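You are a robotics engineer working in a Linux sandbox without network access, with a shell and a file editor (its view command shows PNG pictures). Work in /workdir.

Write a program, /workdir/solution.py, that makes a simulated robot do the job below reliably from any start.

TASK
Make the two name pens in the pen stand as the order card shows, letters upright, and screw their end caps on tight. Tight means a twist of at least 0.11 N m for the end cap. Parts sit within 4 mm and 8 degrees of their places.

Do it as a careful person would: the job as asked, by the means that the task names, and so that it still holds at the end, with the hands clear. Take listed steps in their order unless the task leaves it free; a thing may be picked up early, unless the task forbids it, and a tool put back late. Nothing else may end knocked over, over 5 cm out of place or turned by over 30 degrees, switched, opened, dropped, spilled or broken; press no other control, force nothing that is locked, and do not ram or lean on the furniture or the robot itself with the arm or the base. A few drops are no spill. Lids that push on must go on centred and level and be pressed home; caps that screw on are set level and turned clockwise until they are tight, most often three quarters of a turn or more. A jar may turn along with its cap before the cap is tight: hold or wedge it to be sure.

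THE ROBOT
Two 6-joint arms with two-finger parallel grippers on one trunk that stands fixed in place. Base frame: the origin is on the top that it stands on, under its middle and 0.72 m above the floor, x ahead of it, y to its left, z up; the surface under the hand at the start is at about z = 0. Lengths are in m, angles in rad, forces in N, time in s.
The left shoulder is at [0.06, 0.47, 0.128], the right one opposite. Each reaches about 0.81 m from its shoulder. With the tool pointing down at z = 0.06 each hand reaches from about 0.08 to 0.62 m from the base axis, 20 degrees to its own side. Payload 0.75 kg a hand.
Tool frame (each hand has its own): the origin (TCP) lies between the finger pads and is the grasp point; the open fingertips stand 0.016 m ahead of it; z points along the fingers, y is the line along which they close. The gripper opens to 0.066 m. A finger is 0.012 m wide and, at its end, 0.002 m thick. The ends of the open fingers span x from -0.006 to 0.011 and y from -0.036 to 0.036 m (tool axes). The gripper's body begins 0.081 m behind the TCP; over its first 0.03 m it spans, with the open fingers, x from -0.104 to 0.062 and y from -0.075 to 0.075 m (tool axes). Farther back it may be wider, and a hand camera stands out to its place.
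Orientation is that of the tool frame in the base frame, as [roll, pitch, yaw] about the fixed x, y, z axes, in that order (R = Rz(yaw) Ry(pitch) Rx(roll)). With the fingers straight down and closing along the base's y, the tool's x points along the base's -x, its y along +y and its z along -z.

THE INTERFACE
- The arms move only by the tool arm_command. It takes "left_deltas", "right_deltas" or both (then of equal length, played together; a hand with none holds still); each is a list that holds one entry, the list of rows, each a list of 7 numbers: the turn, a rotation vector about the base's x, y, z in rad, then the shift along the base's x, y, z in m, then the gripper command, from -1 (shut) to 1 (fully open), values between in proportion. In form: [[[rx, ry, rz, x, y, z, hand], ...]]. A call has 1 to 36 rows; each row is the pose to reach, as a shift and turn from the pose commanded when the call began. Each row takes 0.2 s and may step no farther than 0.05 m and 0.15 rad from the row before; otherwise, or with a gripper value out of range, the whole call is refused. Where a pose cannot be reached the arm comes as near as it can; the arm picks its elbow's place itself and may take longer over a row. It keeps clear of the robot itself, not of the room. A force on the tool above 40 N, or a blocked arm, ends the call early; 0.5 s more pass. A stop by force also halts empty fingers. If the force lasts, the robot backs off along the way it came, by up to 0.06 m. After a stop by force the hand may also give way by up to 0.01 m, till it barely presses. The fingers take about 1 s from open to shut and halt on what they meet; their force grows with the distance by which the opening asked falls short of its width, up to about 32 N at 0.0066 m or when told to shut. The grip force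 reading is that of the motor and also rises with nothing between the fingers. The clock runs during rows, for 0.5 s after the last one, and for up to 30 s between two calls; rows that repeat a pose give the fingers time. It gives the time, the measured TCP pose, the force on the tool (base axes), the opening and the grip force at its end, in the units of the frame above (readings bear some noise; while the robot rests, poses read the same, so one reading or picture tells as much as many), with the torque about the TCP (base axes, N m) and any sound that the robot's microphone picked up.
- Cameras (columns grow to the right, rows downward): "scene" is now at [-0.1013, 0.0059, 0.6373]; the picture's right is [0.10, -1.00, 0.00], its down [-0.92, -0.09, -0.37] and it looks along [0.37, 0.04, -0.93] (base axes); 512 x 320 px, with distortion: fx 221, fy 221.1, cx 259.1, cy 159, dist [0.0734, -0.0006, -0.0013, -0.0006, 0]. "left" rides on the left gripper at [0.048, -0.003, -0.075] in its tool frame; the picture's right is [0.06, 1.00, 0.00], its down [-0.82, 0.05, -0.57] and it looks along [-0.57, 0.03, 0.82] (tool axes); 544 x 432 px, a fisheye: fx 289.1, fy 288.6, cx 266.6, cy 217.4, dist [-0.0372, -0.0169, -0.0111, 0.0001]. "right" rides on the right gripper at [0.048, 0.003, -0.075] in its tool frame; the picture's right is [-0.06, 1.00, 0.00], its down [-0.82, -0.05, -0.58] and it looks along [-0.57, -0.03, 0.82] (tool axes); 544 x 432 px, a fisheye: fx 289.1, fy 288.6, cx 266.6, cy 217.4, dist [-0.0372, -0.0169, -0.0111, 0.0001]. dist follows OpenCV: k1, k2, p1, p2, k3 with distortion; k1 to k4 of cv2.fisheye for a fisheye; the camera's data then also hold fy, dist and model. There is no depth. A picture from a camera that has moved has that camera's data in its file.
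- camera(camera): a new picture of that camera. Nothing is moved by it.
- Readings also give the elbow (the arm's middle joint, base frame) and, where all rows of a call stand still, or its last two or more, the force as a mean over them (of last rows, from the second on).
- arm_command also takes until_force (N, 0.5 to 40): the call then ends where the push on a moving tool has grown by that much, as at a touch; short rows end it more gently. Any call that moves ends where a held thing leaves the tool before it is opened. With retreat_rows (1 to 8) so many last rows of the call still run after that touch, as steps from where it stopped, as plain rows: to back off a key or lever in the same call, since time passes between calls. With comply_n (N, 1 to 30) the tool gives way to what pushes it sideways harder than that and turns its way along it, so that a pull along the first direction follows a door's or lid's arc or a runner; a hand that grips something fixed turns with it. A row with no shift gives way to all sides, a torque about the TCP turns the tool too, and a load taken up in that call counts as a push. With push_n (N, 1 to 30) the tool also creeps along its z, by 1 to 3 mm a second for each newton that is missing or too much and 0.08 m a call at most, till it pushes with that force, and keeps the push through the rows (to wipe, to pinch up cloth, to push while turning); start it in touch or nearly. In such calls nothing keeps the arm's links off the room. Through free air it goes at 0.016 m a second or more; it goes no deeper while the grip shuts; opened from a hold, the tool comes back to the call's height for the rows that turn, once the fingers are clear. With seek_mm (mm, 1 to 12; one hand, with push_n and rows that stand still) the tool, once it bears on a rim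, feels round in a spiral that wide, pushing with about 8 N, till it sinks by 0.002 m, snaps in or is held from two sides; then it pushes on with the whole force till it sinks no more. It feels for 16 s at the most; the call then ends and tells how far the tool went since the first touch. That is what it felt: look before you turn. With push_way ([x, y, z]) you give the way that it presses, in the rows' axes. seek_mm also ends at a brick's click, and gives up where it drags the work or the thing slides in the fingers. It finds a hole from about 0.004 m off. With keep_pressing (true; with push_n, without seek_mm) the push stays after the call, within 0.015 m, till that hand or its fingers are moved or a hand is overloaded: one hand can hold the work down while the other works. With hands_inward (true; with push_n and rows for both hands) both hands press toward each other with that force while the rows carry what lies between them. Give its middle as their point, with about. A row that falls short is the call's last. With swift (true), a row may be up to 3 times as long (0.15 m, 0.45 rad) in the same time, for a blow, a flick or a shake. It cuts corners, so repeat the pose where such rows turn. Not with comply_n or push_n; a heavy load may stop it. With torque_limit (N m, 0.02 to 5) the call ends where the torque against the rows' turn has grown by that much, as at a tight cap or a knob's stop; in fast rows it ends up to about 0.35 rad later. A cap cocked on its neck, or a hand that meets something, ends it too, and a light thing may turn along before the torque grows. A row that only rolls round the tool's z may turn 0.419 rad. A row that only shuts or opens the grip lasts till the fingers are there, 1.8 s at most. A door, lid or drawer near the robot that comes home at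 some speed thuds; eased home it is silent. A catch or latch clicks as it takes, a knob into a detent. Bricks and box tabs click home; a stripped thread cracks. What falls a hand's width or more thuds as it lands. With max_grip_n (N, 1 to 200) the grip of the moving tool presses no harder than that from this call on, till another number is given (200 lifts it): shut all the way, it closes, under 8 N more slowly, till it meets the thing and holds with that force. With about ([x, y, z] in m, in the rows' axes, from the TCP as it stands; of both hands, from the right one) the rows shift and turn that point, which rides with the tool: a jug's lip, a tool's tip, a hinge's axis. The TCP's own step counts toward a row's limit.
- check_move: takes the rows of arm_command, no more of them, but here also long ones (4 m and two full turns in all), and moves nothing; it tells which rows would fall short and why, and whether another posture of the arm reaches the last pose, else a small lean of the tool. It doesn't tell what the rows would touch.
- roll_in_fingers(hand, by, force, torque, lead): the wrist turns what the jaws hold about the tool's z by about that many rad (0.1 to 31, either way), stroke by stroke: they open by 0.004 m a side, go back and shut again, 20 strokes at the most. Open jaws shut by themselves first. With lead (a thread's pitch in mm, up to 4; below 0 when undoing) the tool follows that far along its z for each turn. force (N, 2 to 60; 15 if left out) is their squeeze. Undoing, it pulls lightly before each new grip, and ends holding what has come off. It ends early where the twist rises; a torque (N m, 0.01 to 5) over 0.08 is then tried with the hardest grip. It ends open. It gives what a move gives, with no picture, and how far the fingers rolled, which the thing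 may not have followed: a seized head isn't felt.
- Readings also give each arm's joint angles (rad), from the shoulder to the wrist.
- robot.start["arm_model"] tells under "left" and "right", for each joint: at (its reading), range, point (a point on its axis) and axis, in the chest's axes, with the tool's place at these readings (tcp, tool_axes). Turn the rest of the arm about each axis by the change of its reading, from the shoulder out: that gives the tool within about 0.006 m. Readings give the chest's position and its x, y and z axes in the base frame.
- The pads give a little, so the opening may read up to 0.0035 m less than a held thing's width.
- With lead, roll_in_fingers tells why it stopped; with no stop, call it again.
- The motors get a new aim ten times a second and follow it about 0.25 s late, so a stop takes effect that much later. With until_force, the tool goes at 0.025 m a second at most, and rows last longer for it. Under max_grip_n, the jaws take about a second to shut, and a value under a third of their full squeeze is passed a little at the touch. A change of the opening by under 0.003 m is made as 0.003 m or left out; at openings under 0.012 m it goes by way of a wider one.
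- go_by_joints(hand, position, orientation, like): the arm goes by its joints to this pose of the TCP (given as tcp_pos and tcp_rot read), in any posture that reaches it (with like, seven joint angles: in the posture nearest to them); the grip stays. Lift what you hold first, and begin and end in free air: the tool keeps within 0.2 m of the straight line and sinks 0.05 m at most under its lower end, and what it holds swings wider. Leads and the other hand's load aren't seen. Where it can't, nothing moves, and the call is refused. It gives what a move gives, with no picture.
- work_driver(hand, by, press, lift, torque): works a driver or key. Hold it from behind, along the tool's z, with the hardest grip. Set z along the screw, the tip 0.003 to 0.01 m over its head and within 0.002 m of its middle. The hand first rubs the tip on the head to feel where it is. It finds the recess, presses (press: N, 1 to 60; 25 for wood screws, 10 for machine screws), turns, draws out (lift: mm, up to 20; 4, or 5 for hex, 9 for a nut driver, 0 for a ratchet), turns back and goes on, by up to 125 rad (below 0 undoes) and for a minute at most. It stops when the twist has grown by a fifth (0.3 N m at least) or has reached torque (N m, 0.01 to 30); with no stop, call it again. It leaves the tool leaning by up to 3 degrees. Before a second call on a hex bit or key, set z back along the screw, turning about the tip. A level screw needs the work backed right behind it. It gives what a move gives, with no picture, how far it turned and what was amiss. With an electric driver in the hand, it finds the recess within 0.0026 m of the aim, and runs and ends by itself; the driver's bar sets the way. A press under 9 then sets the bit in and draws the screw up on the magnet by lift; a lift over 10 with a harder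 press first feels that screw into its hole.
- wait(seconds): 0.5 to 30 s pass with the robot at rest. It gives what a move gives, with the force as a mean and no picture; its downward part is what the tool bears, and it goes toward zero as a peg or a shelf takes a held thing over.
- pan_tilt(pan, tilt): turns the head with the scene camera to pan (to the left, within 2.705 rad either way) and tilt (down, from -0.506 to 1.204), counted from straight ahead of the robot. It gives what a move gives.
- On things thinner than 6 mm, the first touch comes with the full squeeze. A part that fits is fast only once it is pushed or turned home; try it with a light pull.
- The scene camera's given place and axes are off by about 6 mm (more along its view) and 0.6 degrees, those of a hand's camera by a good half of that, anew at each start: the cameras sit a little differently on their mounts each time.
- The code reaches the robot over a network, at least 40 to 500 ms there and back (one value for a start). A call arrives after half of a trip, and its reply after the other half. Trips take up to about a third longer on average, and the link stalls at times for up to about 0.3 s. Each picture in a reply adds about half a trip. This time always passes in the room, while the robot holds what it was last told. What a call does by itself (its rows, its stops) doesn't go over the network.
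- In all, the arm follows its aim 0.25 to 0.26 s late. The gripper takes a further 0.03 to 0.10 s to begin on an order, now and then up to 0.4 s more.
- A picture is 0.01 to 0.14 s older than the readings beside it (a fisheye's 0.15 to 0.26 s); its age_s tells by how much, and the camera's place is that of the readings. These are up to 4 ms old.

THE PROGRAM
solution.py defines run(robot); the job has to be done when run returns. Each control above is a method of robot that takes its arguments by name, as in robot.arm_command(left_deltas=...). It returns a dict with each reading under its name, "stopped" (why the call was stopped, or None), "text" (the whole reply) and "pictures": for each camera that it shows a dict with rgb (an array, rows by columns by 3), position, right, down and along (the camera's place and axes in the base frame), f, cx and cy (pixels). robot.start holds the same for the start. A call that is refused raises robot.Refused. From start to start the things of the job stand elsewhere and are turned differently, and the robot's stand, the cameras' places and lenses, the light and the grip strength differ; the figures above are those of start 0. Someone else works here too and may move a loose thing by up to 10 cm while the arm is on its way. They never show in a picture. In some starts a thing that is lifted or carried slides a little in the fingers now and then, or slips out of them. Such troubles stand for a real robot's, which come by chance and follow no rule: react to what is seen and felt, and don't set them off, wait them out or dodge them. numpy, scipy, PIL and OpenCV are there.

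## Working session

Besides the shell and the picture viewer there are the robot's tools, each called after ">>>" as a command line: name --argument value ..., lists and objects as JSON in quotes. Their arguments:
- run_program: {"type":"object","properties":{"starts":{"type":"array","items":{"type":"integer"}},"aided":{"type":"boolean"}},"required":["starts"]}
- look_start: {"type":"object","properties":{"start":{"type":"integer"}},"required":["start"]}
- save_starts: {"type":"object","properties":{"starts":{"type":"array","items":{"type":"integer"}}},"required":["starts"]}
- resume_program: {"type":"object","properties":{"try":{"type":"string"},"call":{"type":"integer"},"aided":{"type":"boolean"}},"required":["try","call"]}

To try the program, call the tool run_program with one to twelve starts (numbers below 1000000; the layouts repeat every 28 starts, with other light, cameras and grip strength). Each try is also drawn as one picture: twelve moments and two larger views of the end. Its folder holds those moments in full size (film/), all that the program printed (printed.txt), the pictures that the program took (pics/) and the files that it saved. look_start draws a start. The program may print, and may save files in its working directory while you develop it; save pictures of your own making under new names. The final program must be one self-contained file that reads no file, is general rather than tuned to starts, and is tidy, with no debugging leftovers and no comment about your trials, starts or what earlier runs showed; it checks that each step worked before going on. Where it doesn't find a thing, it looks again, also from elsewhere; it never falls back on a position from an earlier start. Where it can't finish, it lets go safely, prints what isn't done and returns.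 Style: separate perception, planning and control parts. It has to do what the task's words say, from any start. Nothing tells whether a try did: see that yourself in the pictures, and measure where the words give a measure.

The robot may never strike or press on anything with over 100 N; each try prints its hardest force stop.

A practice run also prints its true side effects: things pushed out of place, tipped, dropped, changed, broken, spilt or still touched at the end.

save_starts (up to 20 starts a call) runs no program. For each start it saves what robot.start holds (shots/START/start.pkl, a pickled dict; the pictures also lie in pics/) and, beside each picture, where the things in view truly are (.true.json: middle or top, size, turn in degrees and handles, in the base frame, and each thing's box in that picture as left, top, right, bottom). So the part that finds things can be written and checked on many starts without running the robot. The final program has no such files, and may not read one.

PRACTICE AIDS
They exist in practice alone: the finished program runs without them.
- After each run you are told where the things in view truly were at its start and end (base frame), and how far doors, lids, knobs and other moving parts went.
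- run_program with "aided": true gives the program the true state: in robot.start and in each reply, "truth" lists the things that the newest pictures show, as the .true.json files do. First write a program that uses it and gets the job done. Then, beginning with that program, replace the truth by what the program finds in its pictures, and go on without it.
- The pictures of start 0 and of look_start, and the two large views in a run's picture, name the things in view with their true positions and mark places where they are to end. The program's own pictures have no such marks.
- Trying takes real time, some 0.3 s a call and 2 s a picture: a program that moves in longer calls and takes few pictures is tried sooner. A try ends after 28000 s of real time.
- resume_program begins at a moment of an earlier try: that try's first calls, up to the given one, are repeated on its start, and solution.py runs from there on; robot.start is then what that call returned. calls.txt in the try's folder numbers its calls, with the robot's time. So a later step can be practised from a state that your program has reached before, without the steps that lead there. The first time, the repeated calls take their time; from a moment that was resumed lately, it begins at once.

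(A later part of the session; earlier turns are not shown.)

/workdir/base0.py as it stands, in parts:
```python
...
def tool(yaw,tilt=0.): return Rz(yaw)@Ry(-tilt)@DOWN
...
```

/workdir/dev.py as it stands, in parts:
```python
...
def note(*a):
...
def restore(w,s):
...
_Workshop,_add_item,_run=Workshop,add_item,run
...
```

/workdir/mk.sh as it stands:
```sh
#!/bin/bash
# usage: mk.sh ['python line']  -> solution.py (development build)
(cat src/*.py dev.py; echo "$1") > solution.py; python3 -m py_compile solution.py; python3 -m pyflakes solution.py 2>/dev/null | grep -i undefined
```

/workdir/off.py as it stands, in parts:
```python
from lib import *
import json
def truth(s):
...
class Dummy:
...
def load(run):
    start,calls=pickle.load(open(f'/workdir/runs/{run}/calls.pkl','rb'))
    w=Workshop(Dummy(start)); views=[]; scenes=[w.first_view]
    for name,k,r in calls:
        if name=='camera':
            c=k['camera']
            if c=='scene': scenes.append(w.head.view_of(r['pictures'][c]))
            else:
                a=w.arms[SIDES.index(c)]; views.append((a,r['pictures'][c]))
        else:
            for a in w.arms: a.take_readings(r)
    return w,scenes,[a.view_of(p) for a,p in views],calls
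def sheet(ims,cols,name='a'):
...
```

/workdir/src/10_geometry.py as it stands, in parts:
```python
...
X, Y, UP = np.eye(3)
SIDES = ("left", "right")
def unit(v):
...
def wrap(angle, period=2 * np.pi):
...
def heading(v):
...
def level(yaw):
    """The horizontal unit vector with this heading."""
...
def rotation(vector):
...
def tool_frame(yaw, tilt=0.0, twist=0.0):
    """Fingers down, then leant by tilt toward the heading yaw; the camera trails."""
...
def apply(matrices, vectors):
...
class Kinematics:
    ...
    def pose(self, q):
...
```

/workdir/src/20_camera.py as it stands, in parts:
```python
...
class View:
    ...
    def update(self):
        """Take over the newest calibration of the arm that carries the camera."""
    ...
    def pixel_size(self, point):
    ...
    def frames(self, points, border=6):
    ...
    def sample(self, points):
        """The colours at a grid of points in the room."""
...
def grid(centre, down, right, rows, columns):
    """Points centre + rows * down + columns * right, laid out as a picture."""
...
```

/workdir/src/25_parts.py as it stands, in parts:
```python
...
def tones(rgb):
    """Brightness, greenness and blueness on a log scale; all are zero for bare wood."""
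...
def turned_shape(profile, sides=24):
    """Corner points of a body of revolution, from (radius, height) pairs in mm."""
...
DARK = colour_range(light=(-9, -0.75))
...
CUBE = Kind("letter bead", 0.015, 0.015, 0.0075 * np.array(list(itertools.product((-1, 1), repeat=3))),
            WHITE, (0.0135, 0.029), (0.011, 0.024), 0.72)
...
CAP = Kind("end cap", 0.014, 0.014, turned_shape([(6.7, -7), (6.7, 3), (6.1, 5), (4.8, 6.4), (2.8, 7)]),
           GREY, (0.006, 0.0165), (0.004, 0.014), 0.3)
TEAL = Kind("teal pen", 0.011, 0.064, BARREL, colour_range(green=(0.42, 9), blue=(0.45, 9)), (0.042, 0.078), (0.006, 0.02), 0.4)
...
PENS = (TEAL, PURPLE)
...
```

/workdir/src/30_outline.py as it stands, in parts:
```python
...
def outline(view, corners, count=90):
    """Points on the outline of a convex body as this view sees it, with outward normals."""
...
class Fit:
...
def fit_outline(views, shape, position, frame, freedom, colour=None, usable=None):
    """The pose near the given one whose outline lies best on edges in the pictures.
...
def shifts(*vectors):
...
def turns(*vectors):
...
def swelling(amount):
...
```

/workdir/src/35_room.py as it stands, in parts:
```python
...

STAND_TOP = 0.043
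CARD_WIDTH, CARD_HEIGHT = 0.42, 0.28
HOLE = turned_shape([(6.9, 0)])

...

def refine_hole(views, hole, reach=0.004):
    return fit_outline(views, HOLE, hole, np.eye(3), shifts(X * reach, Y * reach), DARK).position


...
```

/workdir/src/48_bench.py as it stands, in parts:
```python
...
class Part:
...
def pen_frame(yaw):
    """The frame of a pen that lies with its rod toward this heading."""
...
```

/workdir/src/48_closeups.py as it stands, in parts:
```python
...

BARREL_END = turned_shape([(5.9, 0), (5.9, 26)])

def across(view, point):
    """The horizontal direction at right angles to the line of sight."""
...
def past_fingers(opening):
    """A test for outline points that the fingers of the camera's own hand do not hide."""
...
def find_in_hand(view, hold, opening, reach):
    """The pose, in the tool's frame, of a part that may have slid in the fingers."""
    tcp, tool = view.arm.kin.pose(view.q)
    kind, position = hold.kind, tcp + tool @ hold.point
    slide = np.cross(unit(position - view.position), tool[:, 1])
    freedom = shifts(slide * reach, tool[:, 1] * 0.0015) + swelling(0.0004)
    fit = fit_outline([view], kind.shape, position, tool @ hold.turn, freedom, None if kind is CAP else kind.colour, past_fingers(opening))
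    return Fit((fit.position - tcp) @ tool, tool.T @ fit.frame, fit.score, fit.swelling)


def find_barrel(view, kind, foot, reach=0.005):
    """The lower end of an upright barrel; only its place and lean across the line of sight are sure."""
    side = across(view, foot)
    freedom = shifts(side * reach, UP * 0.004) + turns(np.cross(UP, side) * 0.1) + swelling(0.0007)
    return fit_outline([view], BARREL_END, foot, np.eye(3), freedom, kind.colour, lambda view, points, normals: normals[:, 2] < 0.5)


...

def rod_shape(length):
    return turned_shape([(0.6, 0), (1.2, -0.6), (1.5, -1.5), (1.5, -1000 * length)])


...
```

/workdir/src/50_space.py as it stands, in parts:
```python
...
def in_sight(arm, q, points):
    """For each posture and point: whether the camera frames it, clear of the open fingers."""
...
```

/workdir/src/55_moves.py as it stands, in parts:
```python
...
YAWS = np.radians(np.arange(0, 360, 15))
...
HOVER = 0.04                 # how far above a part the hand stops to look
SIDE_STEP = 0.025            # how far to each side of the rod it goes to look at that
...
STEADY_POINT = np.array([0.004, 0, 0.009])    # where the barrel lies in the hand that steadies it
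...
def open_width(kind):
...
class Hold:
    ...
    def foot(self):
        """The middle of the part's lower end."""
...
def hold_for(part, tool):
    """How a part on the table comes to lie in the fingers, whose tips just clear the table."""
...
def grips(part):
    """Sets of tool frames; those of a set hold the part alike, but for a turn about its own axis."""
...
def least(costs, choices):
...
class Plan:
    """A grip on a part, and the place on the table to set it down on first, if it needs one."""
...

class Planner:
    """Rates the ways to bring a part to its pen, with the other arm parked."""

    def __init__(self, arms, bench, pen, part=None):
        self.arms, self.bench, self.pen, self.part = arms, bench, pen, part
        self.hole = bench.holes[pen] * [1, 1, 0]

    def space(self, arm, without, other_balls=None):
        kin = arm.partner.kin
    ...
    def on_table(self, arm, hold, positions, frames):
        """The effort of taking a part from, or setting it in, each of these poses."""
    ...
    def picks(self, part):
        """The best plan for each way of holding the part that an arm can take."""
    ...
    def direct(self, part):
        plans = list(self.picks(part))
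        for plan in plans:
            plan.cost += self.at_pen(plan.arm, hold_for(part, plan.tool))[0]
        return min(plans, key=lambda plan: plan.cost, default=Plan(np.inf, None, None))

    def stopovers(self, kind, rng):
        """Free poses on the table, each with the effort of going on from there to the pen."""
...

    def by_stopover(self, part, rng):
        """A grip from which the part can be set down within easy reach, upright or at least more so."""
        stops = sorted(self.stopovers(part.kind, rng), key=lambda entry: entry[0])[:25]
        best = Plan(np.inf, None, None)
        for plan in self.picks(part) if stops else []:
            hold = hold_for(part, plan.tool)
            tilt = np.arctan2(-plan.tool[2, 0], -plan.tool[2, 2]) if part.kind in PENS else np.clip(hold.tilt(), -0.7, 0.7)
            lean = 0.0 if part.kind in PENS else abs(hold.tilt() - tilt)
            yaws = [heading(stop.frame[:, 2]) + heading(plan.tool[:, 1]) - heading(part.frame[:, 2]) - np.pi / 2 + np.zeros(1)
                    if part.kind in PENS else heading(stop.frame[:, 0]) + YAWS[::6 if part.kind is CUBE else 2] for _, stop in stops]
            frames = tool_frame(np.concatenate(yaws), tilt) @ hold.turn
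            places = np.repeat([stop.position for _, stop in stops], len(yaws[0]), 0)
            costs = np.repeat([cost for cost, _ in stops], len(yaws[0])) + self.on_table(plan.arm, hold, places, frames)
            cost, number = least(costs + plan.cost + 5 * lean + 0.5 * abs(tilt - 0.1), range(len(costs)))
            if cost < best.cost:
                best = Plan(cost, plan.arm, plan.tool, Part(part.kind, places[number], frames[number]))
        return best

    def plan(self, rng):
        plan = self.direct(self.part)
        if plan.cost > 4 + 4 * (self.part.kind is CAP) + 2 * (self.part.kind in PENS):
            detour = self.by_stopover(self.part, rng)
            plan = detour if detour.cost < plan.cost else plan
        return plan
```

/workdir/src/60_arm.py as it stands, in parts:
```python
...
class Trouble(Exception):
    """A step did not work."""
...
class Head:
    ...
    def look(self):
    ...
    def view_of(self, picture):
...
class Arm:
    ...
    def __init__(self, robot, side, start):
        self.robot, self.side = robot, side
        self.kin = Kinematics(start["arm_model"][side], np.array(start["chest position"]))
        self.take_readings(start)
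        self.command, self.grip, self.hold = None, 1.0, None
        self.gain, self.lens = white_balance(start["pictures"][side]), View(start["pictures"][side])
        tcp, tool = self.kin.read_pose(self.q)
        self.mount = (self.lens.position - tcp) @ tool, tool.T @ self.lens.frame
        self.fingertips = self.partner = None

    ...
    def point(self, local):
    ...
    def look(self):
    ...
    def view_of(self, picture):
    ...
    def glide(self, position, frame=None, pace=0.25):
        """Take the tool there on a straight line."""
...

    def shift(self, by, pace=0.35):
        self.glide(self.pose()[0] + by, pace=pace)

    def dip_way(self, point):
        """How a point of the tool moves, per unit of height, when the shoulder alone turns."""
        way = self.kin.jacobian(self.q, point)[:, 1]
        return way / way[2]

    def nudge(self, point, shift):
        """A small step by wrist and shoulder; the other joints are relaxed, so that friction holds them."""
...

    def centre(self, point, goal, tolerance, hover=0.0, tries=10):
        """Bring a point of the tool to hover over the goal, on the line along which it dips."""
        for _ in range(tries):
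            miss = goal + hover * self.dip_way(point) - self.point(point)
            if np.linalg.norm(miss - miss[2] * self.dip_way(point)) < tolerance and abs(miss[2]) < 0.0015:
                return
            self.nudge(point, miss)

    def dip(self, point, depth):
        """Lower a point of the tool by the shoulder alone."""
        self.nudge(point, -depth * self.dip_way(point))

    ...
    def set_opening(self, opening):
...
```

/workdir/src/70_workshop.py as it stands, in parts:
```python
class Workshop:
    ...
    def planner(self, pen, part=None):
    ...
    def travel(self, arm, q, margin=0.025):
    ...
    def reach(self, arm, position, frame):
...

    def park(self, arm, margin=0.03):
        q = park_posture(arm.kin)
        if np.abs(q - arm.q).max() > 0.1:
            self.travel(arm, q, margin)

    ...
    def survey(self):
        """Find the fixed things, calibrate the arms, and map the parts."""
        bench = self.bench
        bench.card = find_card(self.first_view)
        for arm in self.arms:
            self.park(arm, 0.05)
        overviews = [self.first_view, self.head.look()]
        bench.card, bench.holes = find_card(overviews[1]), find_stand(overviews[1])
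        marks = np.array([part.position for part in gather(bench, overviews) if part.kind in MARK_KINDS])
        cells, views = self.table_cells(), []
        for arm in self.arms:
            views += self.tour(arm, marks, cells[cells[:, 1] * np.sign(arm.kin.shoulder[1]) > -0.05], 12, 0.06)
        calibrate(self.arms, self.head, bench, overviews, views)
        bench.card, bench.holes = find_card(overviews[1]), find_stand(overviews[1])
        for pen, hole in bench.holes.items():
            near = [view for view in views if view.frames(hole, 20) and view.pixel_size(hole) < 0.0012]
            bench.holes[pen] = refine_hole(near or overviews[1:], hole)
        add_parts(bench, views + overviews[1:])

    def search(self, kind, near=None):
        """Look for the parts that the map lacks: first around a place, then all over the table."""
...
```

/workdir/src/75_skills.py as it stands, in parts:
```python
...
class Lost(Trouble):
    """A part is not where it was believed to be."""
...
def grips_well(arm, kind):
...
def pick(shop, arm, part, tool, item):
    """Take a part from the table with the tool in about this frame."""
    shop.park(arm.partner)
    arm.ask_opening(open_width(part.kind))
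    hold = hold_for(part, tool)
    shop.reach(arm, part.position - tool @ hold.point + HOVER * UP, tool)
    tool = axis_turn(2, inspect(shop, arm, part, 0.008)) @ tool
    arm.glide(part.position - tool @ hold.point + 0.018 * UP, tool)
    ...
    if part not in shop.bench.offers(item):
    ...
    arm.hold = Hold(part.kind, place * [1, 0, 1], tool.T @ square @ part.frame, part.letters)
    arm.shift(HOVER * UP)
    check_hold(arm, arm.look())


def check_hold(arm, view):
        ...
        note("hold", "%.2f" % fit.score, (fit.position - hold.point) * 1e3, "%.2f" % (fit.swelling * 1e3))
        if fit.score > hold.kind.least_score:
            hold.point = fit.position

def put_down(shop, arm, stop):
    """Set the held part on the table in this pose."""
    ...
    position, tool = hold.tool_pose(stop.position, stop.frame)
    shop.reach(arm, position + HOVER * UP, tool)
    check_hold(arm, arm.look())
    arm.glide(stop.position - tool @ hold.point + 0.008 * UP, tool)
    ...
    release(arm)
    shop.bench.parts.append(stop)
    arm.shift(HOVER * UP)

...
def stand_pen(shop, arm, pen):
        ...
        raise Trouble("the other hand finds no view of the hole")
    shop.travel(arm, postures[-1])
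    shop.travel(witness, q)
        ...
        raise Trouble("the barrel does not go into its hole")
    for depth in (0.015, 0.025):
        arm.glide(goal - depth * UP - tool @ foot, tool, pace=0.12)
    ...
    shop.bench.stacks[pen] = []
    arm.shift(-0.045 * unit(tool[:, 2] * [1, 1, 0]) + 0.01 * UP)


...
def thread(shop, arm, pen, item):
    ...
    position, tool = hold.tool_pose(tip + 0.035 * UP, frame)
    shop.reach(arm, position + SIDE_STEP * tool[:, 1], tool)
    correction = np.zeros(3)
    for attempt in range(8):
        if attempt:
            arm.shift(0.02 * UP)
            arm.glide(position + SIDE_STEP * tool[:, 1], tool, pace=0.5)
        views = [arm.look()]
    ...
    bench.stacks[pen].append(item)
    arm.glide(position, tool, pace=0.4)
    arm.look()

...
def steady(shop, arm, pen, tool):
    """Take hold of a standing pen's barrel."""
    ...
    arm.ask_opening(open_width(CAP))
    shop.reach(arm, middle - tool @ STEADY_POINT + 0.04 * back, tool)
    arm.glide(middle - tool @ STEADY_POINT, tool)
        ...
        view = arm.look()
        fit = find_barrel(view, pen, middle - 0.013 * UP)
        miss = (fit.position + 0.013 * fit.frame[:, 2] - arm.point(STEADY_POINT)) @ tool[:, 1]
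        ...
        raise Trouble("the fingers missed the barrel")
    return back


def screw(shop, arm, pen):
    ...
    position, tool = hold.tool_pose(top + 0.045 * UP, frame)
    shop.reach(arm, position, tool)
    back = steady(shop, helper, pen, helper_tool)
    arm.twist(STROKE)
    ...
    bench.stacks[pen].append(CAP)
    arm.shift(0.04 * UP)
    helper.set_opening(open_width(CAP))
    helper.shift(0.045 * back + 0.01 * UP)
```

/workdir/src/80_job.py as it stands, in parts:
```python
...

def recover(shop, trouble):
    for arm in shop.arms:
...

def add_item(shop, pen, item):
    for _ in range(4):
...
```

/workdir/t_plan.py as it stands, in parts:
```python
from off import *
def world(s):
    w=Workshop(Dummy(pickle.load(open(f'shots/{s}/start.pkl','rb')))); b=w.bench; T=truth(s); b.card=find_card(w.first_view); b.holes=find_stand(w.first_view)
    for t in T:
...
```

```bash
cd /workdir && cat runs/039_start2/log.txt; echo; cat runs/039_start3/log.txt
```

```text
55 ===== teal pen teal pen t 107
55 plan teal pen right 1.5 [0.308, -0.315, 0.005] None
57 inspect teal pen 0.58 [ 0.7 -2.   0. ]
59 inspect teal pen 0.58 [-0.2 -0.3  0. ]
63 inspect teal pen 0.59 [0.1 0.4 0. ]
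64 grip 0.0115 [-0.3  0.9  0.9]
71 barrel [-2.7  1.   0. ] [-0.2  0.2  0. ] [ 0.3  0.8 20.5]
74 barrel [-1.4 -0.4  0. ] [-0.4  0.1  0. ] [-1.   2.2  7.1]
82 barrel [-0.2 -0.2  0. ] [-0.3 -0.4  0. ] [-2.6  1.9  1.7]
90 barrel [ 0.1 -0.4  0. ] [-0.3 -0.5  0. ] [-2.8  2.1  1.5]
98 barrel [ 0.1 -0.7  0. ] [-0.5 -0.5  0. ] [-2.7  2.5  1.7]
105 dip [-3.1  3.   0.5]
108 barrel [ 0.7 -0.9  0. ] [ 0.1 -0.3  0. ] [-3.   2.7 -0.4]
113 barrel [ 0.1 -0.7  0. ] [-0.2 -0.1  0. ] [-2.6  2.5  0.4]
119 barrel [-1.3 -0.8  0. ] [-0.5 -0.8  0. ] [-2.3  2.1  0.1]
127 barrel [-0.2 -0.6  0. ] [-1.5 -2.4  0. ] [-3.3  2.  -0.8]
134 dip [-4.3  1.2 -7.5]
136 in [ -3.8   1.2 -22.7]
139 ===== teal pen letter bead E t 208
139 plan letter bead E right 1.3 [0.371, 0.04, 0.008] None
142 inspect letter bead 0.88 [ 0.3 -1.8  0. ]
144 inspect letter bead 0.87 [-0.4 -0.1  0. ]
150 inspect letter bead 0.90 [ 0.5 -0.   0. ]
151 grip 0.0141 [ 0.7 -0.2  0.2]
153 hold 0.30 [-1.2  0.1 -0.6] -0.32
157 hold 0.35 [-1.2 -0.6 -0.6] -0.21
159 tip 0.62 [ -1.4   0.9 150.6] [ 0.  -0.3 -0.2]
162 over [-0.3  0.2  2.4]
163 dip [ 0.4  1.6 -7.7]
164 low [ -1.   -0.2 -63.1] 0.055
169 ===== teal pen letter bead L t 248
169 plan letter bead L left 1.1 [0.292, 0.193, 0.008] None
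172 inspect letter bead 0.92 [0.6 0.4 0. ]
174 inspect letter bead 0.87 [ 0.3 -0.1  0. ]
178 inspect letter bead 0.84 [-0.1  0.1  0. ]
179 grip 0.0141 [0.  0.  0.2]
181 hold 0.51 [-0.7 -0.1 -0.3] -0.40
185 hold 0.49 [-0.8 -0.4 -0.4] -0.48
187 tip 0.60 [ -2.2   1.8 148.9] [ 0.  -0.  -0.4]
189 over [-0.3  1.   4.3]
190 dip [ 0.1  0.3 -7.4]
191 low [  2.5  -0.6 -56.6] 0.055
196 ===== teal pen letter bead B t 280
196 plan letter bead B left 1.0 [0.168, 0.141, 0.007] None
198 inspect letter bead 0.87 [-0.1  0.2  0. ]
200 inspect letter bead 0.79 [-0.6 -0.1  0. ]
204 inspect letter bead 0.74 [0.1 0.4 0. ]
205 grip 0.0141 [0.2 0.5 1.3]
207 hold 0.43 [-1.4 -0.1 -0.7] -0.40
211 hold 0.42 [-1.3 -0.3 -0.6] -0.49
213 tip 0.61 [  1.2   0.4 149.3] [-0.   0.   0.1]
218 over [0.1 0.3 4. ]
219 dip [ 0.2 -0.1 -7.6]
220 low [  0.    0.2 -60.1] 0.055
225 ===== teal pen letter bead B t 316

55 ===== teal pen teal pen t 127
55 plan teal pen right 1.6 [0.142, -0.167, 0.005] None
58 inspect teal pen 0.57 [0.9 1.2 0. ]
60 inspect teal pen 0.56 [0. 0. 0.]
67 inspect teal pen 0.57 [0.1 0.1 0. ]
68 grip 0.0115 [-0.4 -0.5  2.1]
75 barrel [-3.   1.1  0. ] [ 0.  -0.1  0. ] [ 1.6  0.4 22.7]
78 barrel [-3.3 -3.4  0. ] [-1.2 -0.3  0. ] [ 1.9  4.8 20.9]
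86 barrel [-3.9 -4.4  0. ] [-0.6 -4.9  0. ] [ 2.9  5.3 21.1]
94 barrel [-4.6 -3.7  0. ] [-1.5 -9.4  0. ] [ 3.9  4.5 20.9]
102 barrel None None [ 7.3  3.6 20.2]
```

```bash
cd /workdir && cat >> off.py <<'E'
_W={}
def looks(run,pattern='*'):
    """yields (name, shop restored, view, record)"""
    d=glob.glob(f'/workdir/runs/{run}*')[0]
    if d not in _W: _W[d]=_Workshop(Dummy(pickle.load(open(d+'/start.pkl','rb'))))
    w=_W[d]
    for f in sorted(glob.glob(f'{d}/looks/{pattern}.pkl')):
        r=pickle.load(open(f,'rb')); restore(w,r['state']); p=dict(r['picture']); p['rgb']=cv2.imdecode(p['rgb'],1)
        yield os.path.basename(f)[:-4],w,(w.head if r['camera']=='scene' else w.arms[SIDES.index(r['camera'])]).view_of(p),r
def crop(v,p,half=.02,n=200,fits=(),text=None,up=UP):
    d=unit(p-v.position); r=unit(np.cross(d,up)); dn=np.cross(d,r); u=np.linspace(-half,half,n); im=np.ascontiguousarray(v.sample(grid(p,dn,r,u,u)))
    for k,(sh,f) in enumerate(fits):
        P,_=outline(v,f.position+sh@f.frame.T,36)
        for x in P:
            x=v.position+(x-v.position)*((p-v.position)@d)/((x-v.position)@d)-p; cv2.circle(im,(int(round((x@r/half+1)*(n-1)/2)),int(round((x@dn/half+1)*(n-1)/2))),1,[(255,0,0),(0,0,255)][k%2],-1)
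    if text: cv2.putText(im,text,(2,12),0,.42,(255,255,0))
    return im
E
sed -i 's/^from lib import \*/from lib import *\nfrom lib import _Workshop/; s/Workshop(Dummy(start))/_Workshop(Dummy(start))/' off.py; sed -i 's/^from off import \*/from off import *\nfrom off import _Workshop/; s/w=Workshop/w=_Workshop/' t_plan.py
cat > t.py <<'E'
from off import *
ims=[]
for run in ('039_start3','039_start2'):
  for n,w,v,r in list(looks(run,'*stand_pen*'))[:0]: pass
  k=0
  for n,w,v,r in looks(run,'*stand_pen*'):
    k+=1
    if k>(6 if run[-1]=='3' else 18) or (run[-1]=='2' and k in (5,6,7,8,13,14)): continue
    a=[a for a in w.arms if a.hold][0]; h=w.bench.holes[TEAL]; f=find_barrel(v,TEAL,a.point(a.hold.foot()))
    ims.append(crop(v,h+.012*UP,.028,240,[(BARREL_END,f),(HOLE,Fit(refine_hole([v],h),np.eye(3),0))],n[:4]+n[-5:]+' %.2f'%f.score))
sheet(ims,6)
E
python3 t.py
```

```text
(no output)
```

View /workdir/v/a.png

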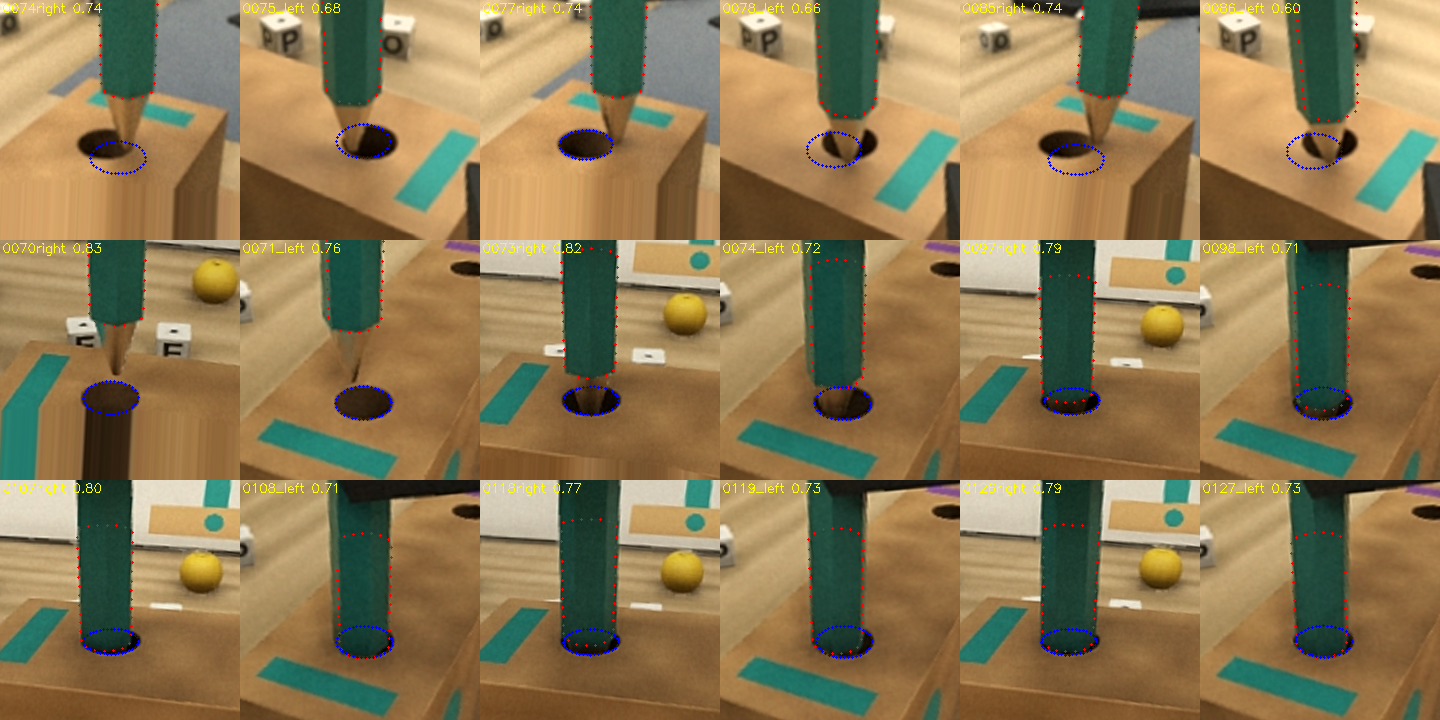

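```bash
cd /workdir && cat > t.py <<'E'
from off import *
np.set_printoptions(precision=4)
for run in ('039_start3','039_start2'):
    L=list(looks(run,'*stand_pen*')); w=L[0][1]; vs=[x[2] for x in looks(run,'00[0-5]*tour*')]
    restore(w,L[0][3]['state'])
    for v in vs: v.update()
    ims=[]
    for pen,h in w.bench.holes.items():
        near=[v for v in vs if v.frames(h,20) and v.pixel_size(h)<.0012]
        f=fit_outline(near,HOLE,h,np.eye(3),shifts(X*.006,Y*.006,UP*.008)+swelling(.0005),DARK); print(run,len(near),h,f.position,f.score,f.swelling)
        ims+=[crop(v,h,.03,160,[(HOLE,f)]) for v in near[:8]]
    if run[-1]=='3': sheet(ims,8)
print(json.load(open('shots/3/pics/000_scene.true.json')).keys())
for s in range(28): print(s,[ (t['centre'][2]) for t in truth(s) if t['name']=='letter bead'][:1],end=' ')
print({t['name'] for t in truth(3)})
E
python3 t.py
```

```text
039_start3 7 [0.2243 0.1471 0.043 ] [0.2197 0.1477 0.0469] 0.457938043936401 -0.0003944140399767866
039_start3 9 [0.2243 0.0612 0.043 ] [0.2197 0.0573 0.0465] 0.5809429883473731 -0.0004813715078930606
039_start2 8 [0.2774 0.0415 0.043 ] [0.2751 0.0441 0.0466] 0.6582878306545682 -5.6516313195562555e-05
039_start2 9 [ 0.2775 -0.0426  0.043 ] [ 0.2756 -0.046   0.0466] 0.8050240699014803 -0.00032211808644960033
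dict_keys(['time_s', 'things'])
0 [0.008] 1 [0.008] 2 [0.008] 3 [0.008] 4 [0.008] 5 [0.008] 6 [0.008] 7 [0.008] 8 [0.008] 9 [0.008] 10 [0.008] 11 [0.008] 12 [0.008] 13 [0.008] 14 [0.008] 15 [0.008] 16 [0.008] 17 [0.008] 18 [0.008] 19 [0.008] 20 [0.008] 21 [0.008] 22 [0.008] 23 [0.008] 24 [0.008] 25 [0.008] 26 [0.008] 27 [0.008] {'teal pen', 'yellow round bead', 'purple pen', 'end cap', 'pink round bead', 'letter bead'}
```

View /workdir/v/a.png

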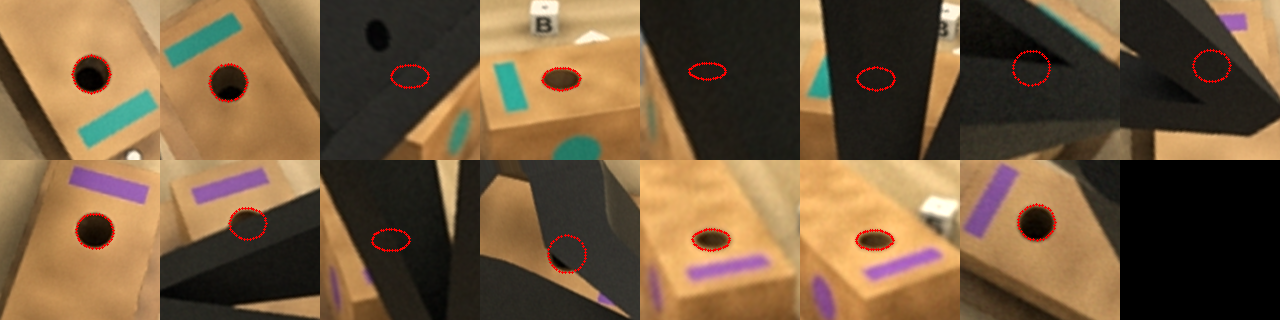

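```bash
cd /workdir && cat > t.py <<'E'
from off import *
np.set_printoptions(precision=2)
for run,pat in (('039_start2','0098*'),('039_start2','0097*'),('039_start3','0075*')):
  for n,w,v,r in looks(run,pat):
    a=[a for a in w.arms if a.hold][0]; f=find_barrel(v,TEAL,a.point(a.hold.foot())); e=across(v,f.position)
    c=v.sample(grid(f.position,UP,e,np.linspace(.006,.02,20),np.arange(-.008,.0081,.0005))).mean(0)
    print(n,f.swelling*1e3); [print(' '.join('%3d'%(x*100) for x in t)) for t in tones(c)]
ims=[]
for n,w,v,r in looks('039_start2','0[12]*'):
    a=v.arm
    if 'stand' in n or 'inspect' in n or not a.hold or a.hold.kind is TEAL: continue
    h=a.hold; f=find_in_hand(v,h,a.opening,.003); tcp,tool=a.kin.pose(v.q); F=Fit(tcp+tool@f.position,tool@f.frame,0)
    ims.append(crop(v,a.kin.pose(v.q)[0]+tool@h.point-.008*UP,.03,240,[(CUBE.shape,F)],n[:10]+' %.2f'%f.score))
sheet(ims,5)
E
python3 t.py
```

```text
0098_stand_pen_left -0.37473462976799715
-17 -31 -60 -57 -56 -79 -100 -99 -99 -100 -100 -101 -102 -100 -99 -98 -98 -98 -94 -88 -89 -91 -90 -90 -89 -93 -96 -60 -36 -40 -40 -40 -39
 -3   3  18  29  37  61  96 104 105 105 106 107 107 106 105 105 104 104  96  84  79  77  75  73  71  67  47  11  -4 -11 -13 -13 -13
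 -7   1  15  33  47  73 113 123 125 125 126 127 127 126 125 125 124 122 113 100  94  90  89  88  85  79  51  10  -9 -23 -26 -25 -25
0097_stand_pen_right -0.17706252411710735
 -1  -1  -1   0   2 -63 -103 -97 -97 -99 -98 -98 -98 -97 -98 -98 -98 -104 -106 -104 -103 -104 -103 -103 -102 -101 -104 -103 -16   2  -1  -1   0
  0   0   0   1   7  30  80  85  84  84  83  83  83  83  83  84  84  84  84  83  83  85  84  85  86  88  88  60  12   1   0   0   0
  4   4   4   6  17  36  92 100 100  99  98  98  98  98  98  99  99  99  98  98  98 100 100 100 102 103 103  64  19   5   0   0   1
0075_stand_pen_left 0.2924551459457765
  0   3   1 -33 -69 -69 -69 -70 -79 -94 -96 -96 -97 -96 -95 -96 -96 -96 -96 -96 -97 -97 -83 -71 -70 -69 -69 -71 -56 -19  -8  -7  -5
  0   1   5  16  38  49  50  51  57  70  75  76  76  76  76  75  76  75  75  76  77  78  72  67  67  68  67  63  42  17   7   4   4
  2   4  10  20  41  55  57  59  67  81  87  89  89  89  88  88  88  88  88  88  90  91  86  82  83  83  82  77  56  33  22  18  17
```

View /workdir/v/a.png

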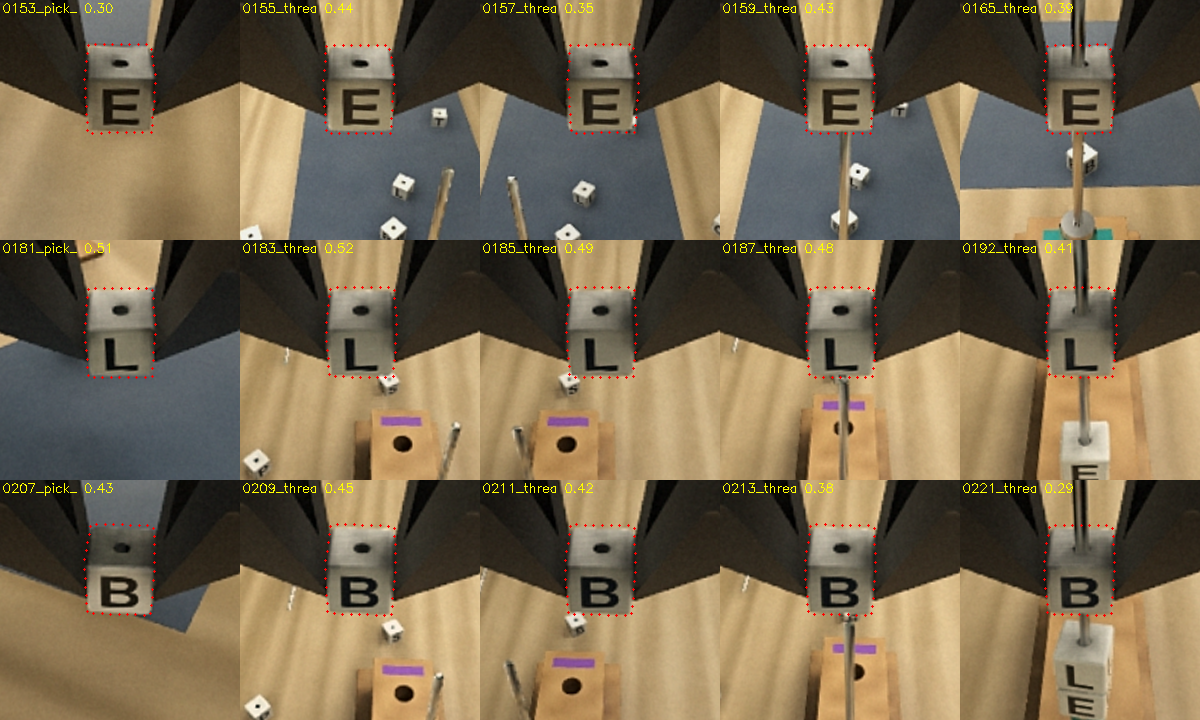

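```bash
cd /workdir && python3 - <<'E'
p='src/35_room.py'; s=open(p).read()
s=s.replace('STAND_TOP = 0.043','STAND_TOP = 0.0465').replace('HOLE = turned_shape([(6.9, 0)])','HOLE = turned_shape([(6.7, 0)])')
s=s.replace('''def refine_hole(views, hole, reach=0.004):
    return fit_outline(views, HOLE, hole, np.eye(3), shifts(X * reach, Y * reach), DARK).position
''','''def refine_hole(views, hole, ways):
    return fit_outline(views, HOLE, hole, np.eye(3), shifts(*ways), DARK).position
''')
open(p,'w').write(s)
p='src/48_closeups.py'; s=open(p).read()
a=s.index('def find_barrel'); b=s.index('def rod_shape')
s=s[:a]+'''def picture_axes(view, point):
    """The level and the rising direction at right angles to the line of sight."""
    side = across(view, point)
    return np.array([side, np.cross(side, unit(point - view.position))])


def find_barrel(view, foot, reach=0.004):
    """The lower end of an upright barrel; nothing is learnt along the line of sight."""
    side = across(view, foot)
    freedom = shifts(side * reach, UP * 0.003) + turns(np.cross(UP, side) * 0.08) + swelling(0.0003)
    return fit_outline([view], BARREL_END, foot, np.eye(3), freedom, None, lambda view, points, normals: normals[:, 2] < 0.5)


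def barrel_error(views, holes, hole, foot):
    """From two sides: where a barrel's foot is, counted from the hole, and the turn that sets it upright.

    Each view has its own idea of where the hole is, which takes the errors of its arm out.
    """
    fits = [find_barrel(view, foot + own - hole) for view, own in zip(views, holes)]
    if min(fit.score for fit in fits) < 0.4:
        return None
    axes = np.array([picture_axes(view, foot) * [[1], [0.15]] for view in views])
    offsets = apply(axes, np.array([fit.position for fit in fits]) - holes)
    leans = [fit.frame[:, 2] @ side for fit, side in zip(fits, axes[:, 0])]
    return np.linalg.lstsq(axes.reshape(-1, 3), offsets.ravel())[0], np.cross(np.linalg.lstsq(axes[:, 0], leans)[0], UP)


'''+s[b:]
s=s.replace('BARREL_END = turned_shape([(5.9, 0), (5.9, 26)])','BARREL_END = turned_shape([(6.05, 0), (6.05, 26)])')
s=s.replace("freedom, None if kind is CAP else kind.colour, past_fingers(opening))\n    return Fit((fit","freedom, None, past_fingers(opening))\n    return Fit((fit")
open(p,'w').write(s)
E
cat > t.py <<'E'
from off import *
ims=[]
for run in ('039_start3','039_start2'):
  k=0
  for n,w,v,r in looks(run,'*stand_pen*'):
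    k+=1
    if k>(4 if run[-1]=='3' else 18) or (run[-1]=='2' and k in (7,8,13,14)): continue
    a=[a for a in w.arms if a.hold][0]; h={'3':np.array([0.2197,0.1477,0.0469]),'2':np.array([0.2751,0.0441,0.0466])}[run[-1]]; f=find_barrel(v,a.point(a.hold.foot())); hh=refine_hole([v],h,picture_axes(v,h)*.003)
    ims.append(crop(v,h+.008*UP,.018,240,[(BARREL_END,f),(HOLE,Fit(hh,np.eye(3),0))],n[:4]+n[-5:]+' %.2f %.2f '%(f.score,f.swelling*1e3)+str((hh-h)*1e3)))
sheet(ims,6)
E
python3 t.py
```

```text
(no output)
```

View /workdir/v/a.png

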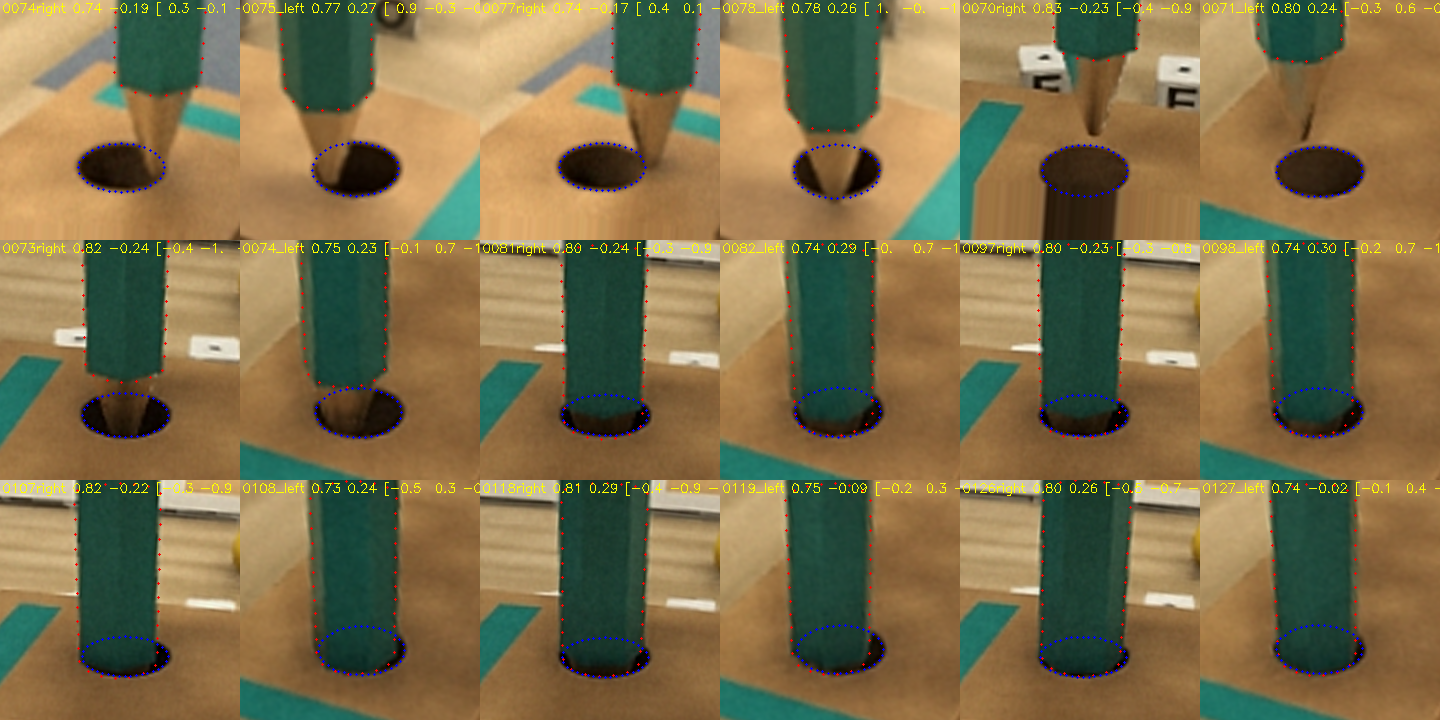

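```bash
cd /workdir && python3 - <<'E'
p='src/35_room.py'; s=open(p).read(); s=s.replace('(6.7, 0)','(6.8, 0)'); open(p,'w').write(s)
p='src/70_workshop.py'; s=open(p).read()
s=s.replace('''            near = [view for view in views if view.frames(hole, 20) and view.pixel_size(hole) < 0.0012]
            bench.holes[pen] = refine_hole(near or overviews[1:], hole)
''','''            near = [view for view in views if in_sight(view.arm, view.q[None], hole[None]).all() and view.pixel_size(hole) < 0.0014]
            bench.holes[pen] = refine_hole(near + overviews[1:], hole, [0.005 * X, 0.005 * Y, 0.001 * UP])
''')
open(p,'w').write(s)
p='src/60_arm.py'; s=open(p).read()
s=s.replace('self.fingertips = self.partner = None','self.fingertips = self.partner = self.way_out = None')
s=s.replace('''    def dip_way(self''','''    def leave(self):
        """Go back out of a tight spot to the pose noted on the way in."""
        way_out, self.way_out = self.way_out, None
        if way_out:
            self.glide(*way_out, pace=0.4)

    def dip_way(self''')
s=s.replace('''    def shift(self, by, pace=0.35):
        self.glide(self.pose()[0] + by, pace=pace)

''','')
open(p,'w').write(s)
p='src/75_skills.py'; s=open(p).read()
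s=s.replace('''    shop.reach(arm, part.position - tool @ hold.point + HOVER * UP, tool)
''','''    shop.enter(arm, part.position - tool @ hold.point + HOVER * UP, tool)
''')
s=s.replace('''    arm.shift(HOVER * UP)
    check_hold''','''    arm.way_out = tcp + HOVER * UP, tool
    arm.leave()
    check_hold''')
s=s.replace('''    shop.reach(arm, position + HOVER * UP, tool)
''','''    shop.enter(arm, position + HOVER * UP, tool)
''').replace('''    shop.bench.parts.append(stop)
    arm.shift(HOVER * UP)''','''    shop.bench.parts.append(stop)
    arm.leave()''')
s=s.replace('''        if fit.score > hold.kind.least_score:
            hold.point = fit.position''','''        if fit.score > 0.4 and np.linalg.norm(fit.position - hold.point) > 0.002:
            hold.point = fit.position''')
a=s.index('    shop.travel(arm, postures[-1])'); b=s.index('    for depth in (0.015')
s=s[:a]+'''    shop.enter(arm, hole - tool @ foot + 0.045 * UP, tool)
    shop.travel(witness, q)

    def measure(holes=None):
        views = [arm.look(), witness.look()]
        holes = holes or [refine_hole([view], hole, 0.003 * picture_axes(view, hole)) for view in views]
        error = barrel_error(views, holes, hole, arm.point(foot))
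        note("barrel", error and error[0] * 1e3, error and np.degrees(error[1]), (arm.point(foot) - hole) * 1e3)
        if error is None:
            raise Trouble("the barrel is not to be seen over its hole")
        return holes, arm.pose()[1].T @ (hole + error[0] - arm.point(foot)), rotation(error[1]) @ arm.pose()[1]

    for height in (0.026, 0.01):
        arm.glide(hole + height * UP - tool @ foot, tool)
        holes, slip, tool = measure()
        foot = foot + slip
    for attempt in range(8):
        goal = hole + 0.00025 * np.sqrt(attempt) * level(2.4 * attempt)
        for _ in range(3):
            arm.centre(foot, goal, 0.0003, hover=0.0025)
            slip = measure(holes)[1]
            foot = foot + slip - (slip @ tool[2]) * tool[2]
            if arm.aside(foot, goal) < 0.00045:
                break
        arm.dip(foot, 0.01)
        note("dip", (arm.point(foot) - hole) * 1e3)
        if arm.point(foot)[2] < hole[2] - 0.004:
            break
        arm.dip(foot, -0.003)
    else:
        raise Trouble("the barrel does not go into its hole")
'''+s[b:]
s=s.replace("for depth in (0.015, 0.025)","for depth in (0.015, 0.024)")
s=s.replace('''    arm.shift(-0.045 * unit(tool[:, 2] * [1, 1, 0]) + 0.01 * UP)
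''','''    arm.way_out = arm.pose()[0] - 0.045 * unit(tool[:, 2] * [1, 1, 0]) + 0.01 * UP, tool
    arm.leave()
''')
s=s.replace("    shop.reach(arm, position + SIDE_STEP * tool[:, 1], tool)\n","    shop.reach(arm, position + SIDE_STEP * tool[:, 1], tool)\n    arm.way_out = position, tool\n")
s=s.replace("            arm.shift(0.02 * UP)\n","            arm.glide(position, tool)\n")
s=s.replace("    arm.glide(position, tool, pace=0.4)\n","    arm.leave()\n")
s=s.replace("shop.reach(arm, middle - tool @ STEADY_POINT + 0.04 * back, tool)","shop.enter(arm, middle - tool @ STEADY_POINT + 0.04 * back, tool)")
s=s.replace("find_barrel(view, pen, middle - 0.013 * UP)","find_barrel(view, middle - 0.013 * UP)").replace("    return back\n","").replace("    back = steady(","    steady(")
s=s.replace("    shop.reach(arm, position, tool)\n","    shop.enter(arm, position, tool)\n")
s=s.replace('''    arm.shift(0.04 * UP)
    helper.set_opening(open_width(CAP))
    helper.shift(0.045 * back + 0.01 * UP)
''','''    arm.way_out = arm.pose()[0] + 0.04 * UP, arm.pose()[1]
    arm.leave()
    helper.set_opening(open_width(CAP))
    helper.leave()
''')
open(p,'w').write(s)
p='src/60_arm.py'; s=open(p).read()
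a=s.index('    def centre('); b=s.index('    def dip(')
s=s[:a]+'''    def aside(self, point, goal):
        """By how much a dip would take a point of the tool past the goal."""
        miss = goal - self.point(point)
        return np.linalg.norm(miss - miss[2] * self.dip_way(point))

    def centre(self, point, goal, tolerance, hover=0.0, tries=10):
        """Bring a point of the tool to hover over the goal, on the line along which it dips."""
        for _ in range(tries):
            miss = goal + hover * self.dip_way(point) - self.point(point)
            if self.aside(point, goal) < tolerance and abs(miss[2]) < 0.0015:
                return
            self.nudge(point, miss)

'''+s[b:]
open(p,'w').write(s)
p='src/70_workshop.py'; s=open(p).read()
s=s.replace('''    def park(self''','''    def enter(self, arm, position, frame):
        """Go to the free pose from which some close work starts, and note it as the way out."""
        self.reach(arm, position, frame)
        arm.way_out = position, frame

    def park(self''')
open(p,'w').write(s)
p='src/80_job.py'; s=open(p).read()
a=s.index('def recover'); b=s.index('def add_item')
s=s[:a]+'''def recover(shop, pen, trouble):
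    """Get both hands free and clear, and look for what has gone missing."""
    lost = trouble if isinstance(trouble, Lost) else None
    for arm in shop.arms:
        if arm.hold and not grips_well(arm, arm.hold.kind):
            lost, arm.hold = Lost(arm.hold.kind, arm.pose()[0] * [1, 1, 0]), None
        if not arm.hold and arm.grip == -1:
            arm.set_opening(0.04)
        arm.leave()
    for arm in shop.arms:
        if arm.hold:
            shop.park(arm.partner)
            stop = shop.planner(pen).resting_place(arm, arm.hold, shop.rng)[1]
            if stop is None:
                raise Trouble(f"there is no place to put the {arm.hold.kind.name} down")
            put_down(shop, arm, stop)
    if lost:
        shop.search(lost.kind, lost.place)


'''+s[b:]
s=s.replace("recover(shop, trouble)","recover(shop, pen, trouble)")
open(p,'w').write(s)
p='src/55_moves.py'; s=open(p).read()
a=s.index('    def by_stopover'); b=s.index('    def plan(')
s=s[:a]+'''    def resting_place(self, arm, hold, rng):
        """The least effort of setting a held part down and going on from there, and the pose to set it in."""
        if self.stops is None:
            self.stops = sorted(self.stopovers(hold.kind, rng), key=lambda entry: entry[0])[:25]
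        if not self.stops:
            return np.inf, None
        costs, stops = zip(*self.stops)
        if hold.kind in PENS:
            tilt = lean = wrap(hold.tilt() - np.pi / 2, np.pi)
            yaws = [[heading(stop.frame[:, 2]) + np.pi * (hold.turn[0, 2] > 0)] for stop in stops]
        else:
            lean, tilt = hold.tilt(), np.clip(hold.tilt(), -0.7, 0.7)
            yaws = [heading(stop.frame[:, 0]) + YAWS[::6 if hold.kind is CUBE else 2] for stop in stops]
        frames = tool_frame(np.ravel(yaws), tilt) @ hold.turn
        places = np.repeat([stop.position for stop in stops], len(yaws[0]), 0)
        costs = np.repeat(costs, len(yaws[0])) + self.on_table(arm, hold, places, frames)
        cost, number = least(costs + 5 * abs(lean - tilt) + 0.5 * abs(tilt - 0.1), range(len(costs)))
        return cost, Part(hold.kind, places[number], frames[number]) if np.isfinite(cost) else None

    def by_stopover(self, part, rng):
        """A grip from which the part can be set down within easy reach."""
        plans = list(self.picks(part))
        for plan in plans:
            cost, plan.stopover = self.resting_place(plan.arm, hold_for(part, plan.tool), rng)
            plan.cost += cost
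        return cheapest(plans)

'''+s[b:]
s=s.replace("        return min(plans, key=lambda plan: plan.cost, default=Plan(np.inf, None, None))\n","        return cheapest(plans)\n")
s=s.replace('''class Planner:''','''def cheapest(plans):
    return min(plans, key=lambda plan: plan.cost, default=Plan(np.inf, None, None))


class Planner:''')
s=s.replace("        self.hole = bench.holes[pen] * [1, 1, 0]\n","        self.hole, self.stops = bench.holes[pen] * [1, 1, 0], None\n")
s=s.replace('''            detour = self.by_stopover(self.part, rng)
            plan = detour if detour.cost < plan.cost else plan
''','''            return cheapest([plan, self.by_stopover(self.part, rng)])
''')
open(p,'w').write(s)
E
cat > t.py <<'E'
from off import *
np.set_printoptions(precision=2)
p=Part(TEAL,np.array([.3,0,.0055]),pen_frame(.5))
for tools in grips(p)[::4]:
    h=hold_for(p,tools[0]); tilt=wrap(h.tilt()-np.pi/2,np.pi); F=tool_frame(.5+np.pi*(h.turn[0,2]>0),tilt)@h.turn; print('%.2f %.2f'%(h.tilt(),tilt),F[:,2],p.frame[:,2],abs(F-p.frame).max().round(3))
E
python3 t.py; ./mk.sh ''
```

```text
0.87 -0.70 [0.88 0.48 0.  ] [0.88 0.48 0.  ] 0.0
1.27 -0.30 [ 0.88  0.48 -0.  ] [0.88 0.48 0.  ] 0.0
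1.67 0.10 [0.88 0.48 0.  ] [0.88 0.48 0.  ] 0.0
2.07 0.50 [0.88 0.48 0.  ] [0.88 0.48 0.  ] 0.0
-2.17 -0.60 [0.88 0.48 0.  ] [0.88 0.48 0.  ] 0.0
-1.77 -0.20 [0.88 0.48 0.  ] [0.88 0.48 0.  ] 0.0
-1.37 0.20 [0.88 0.48 0.  ] [0.88 0.48 0.  ] 0.0
-0.97 0.60 [ 0.88  0.48 -0.  ] [0.88 0.48 0.  ] 0.0
```

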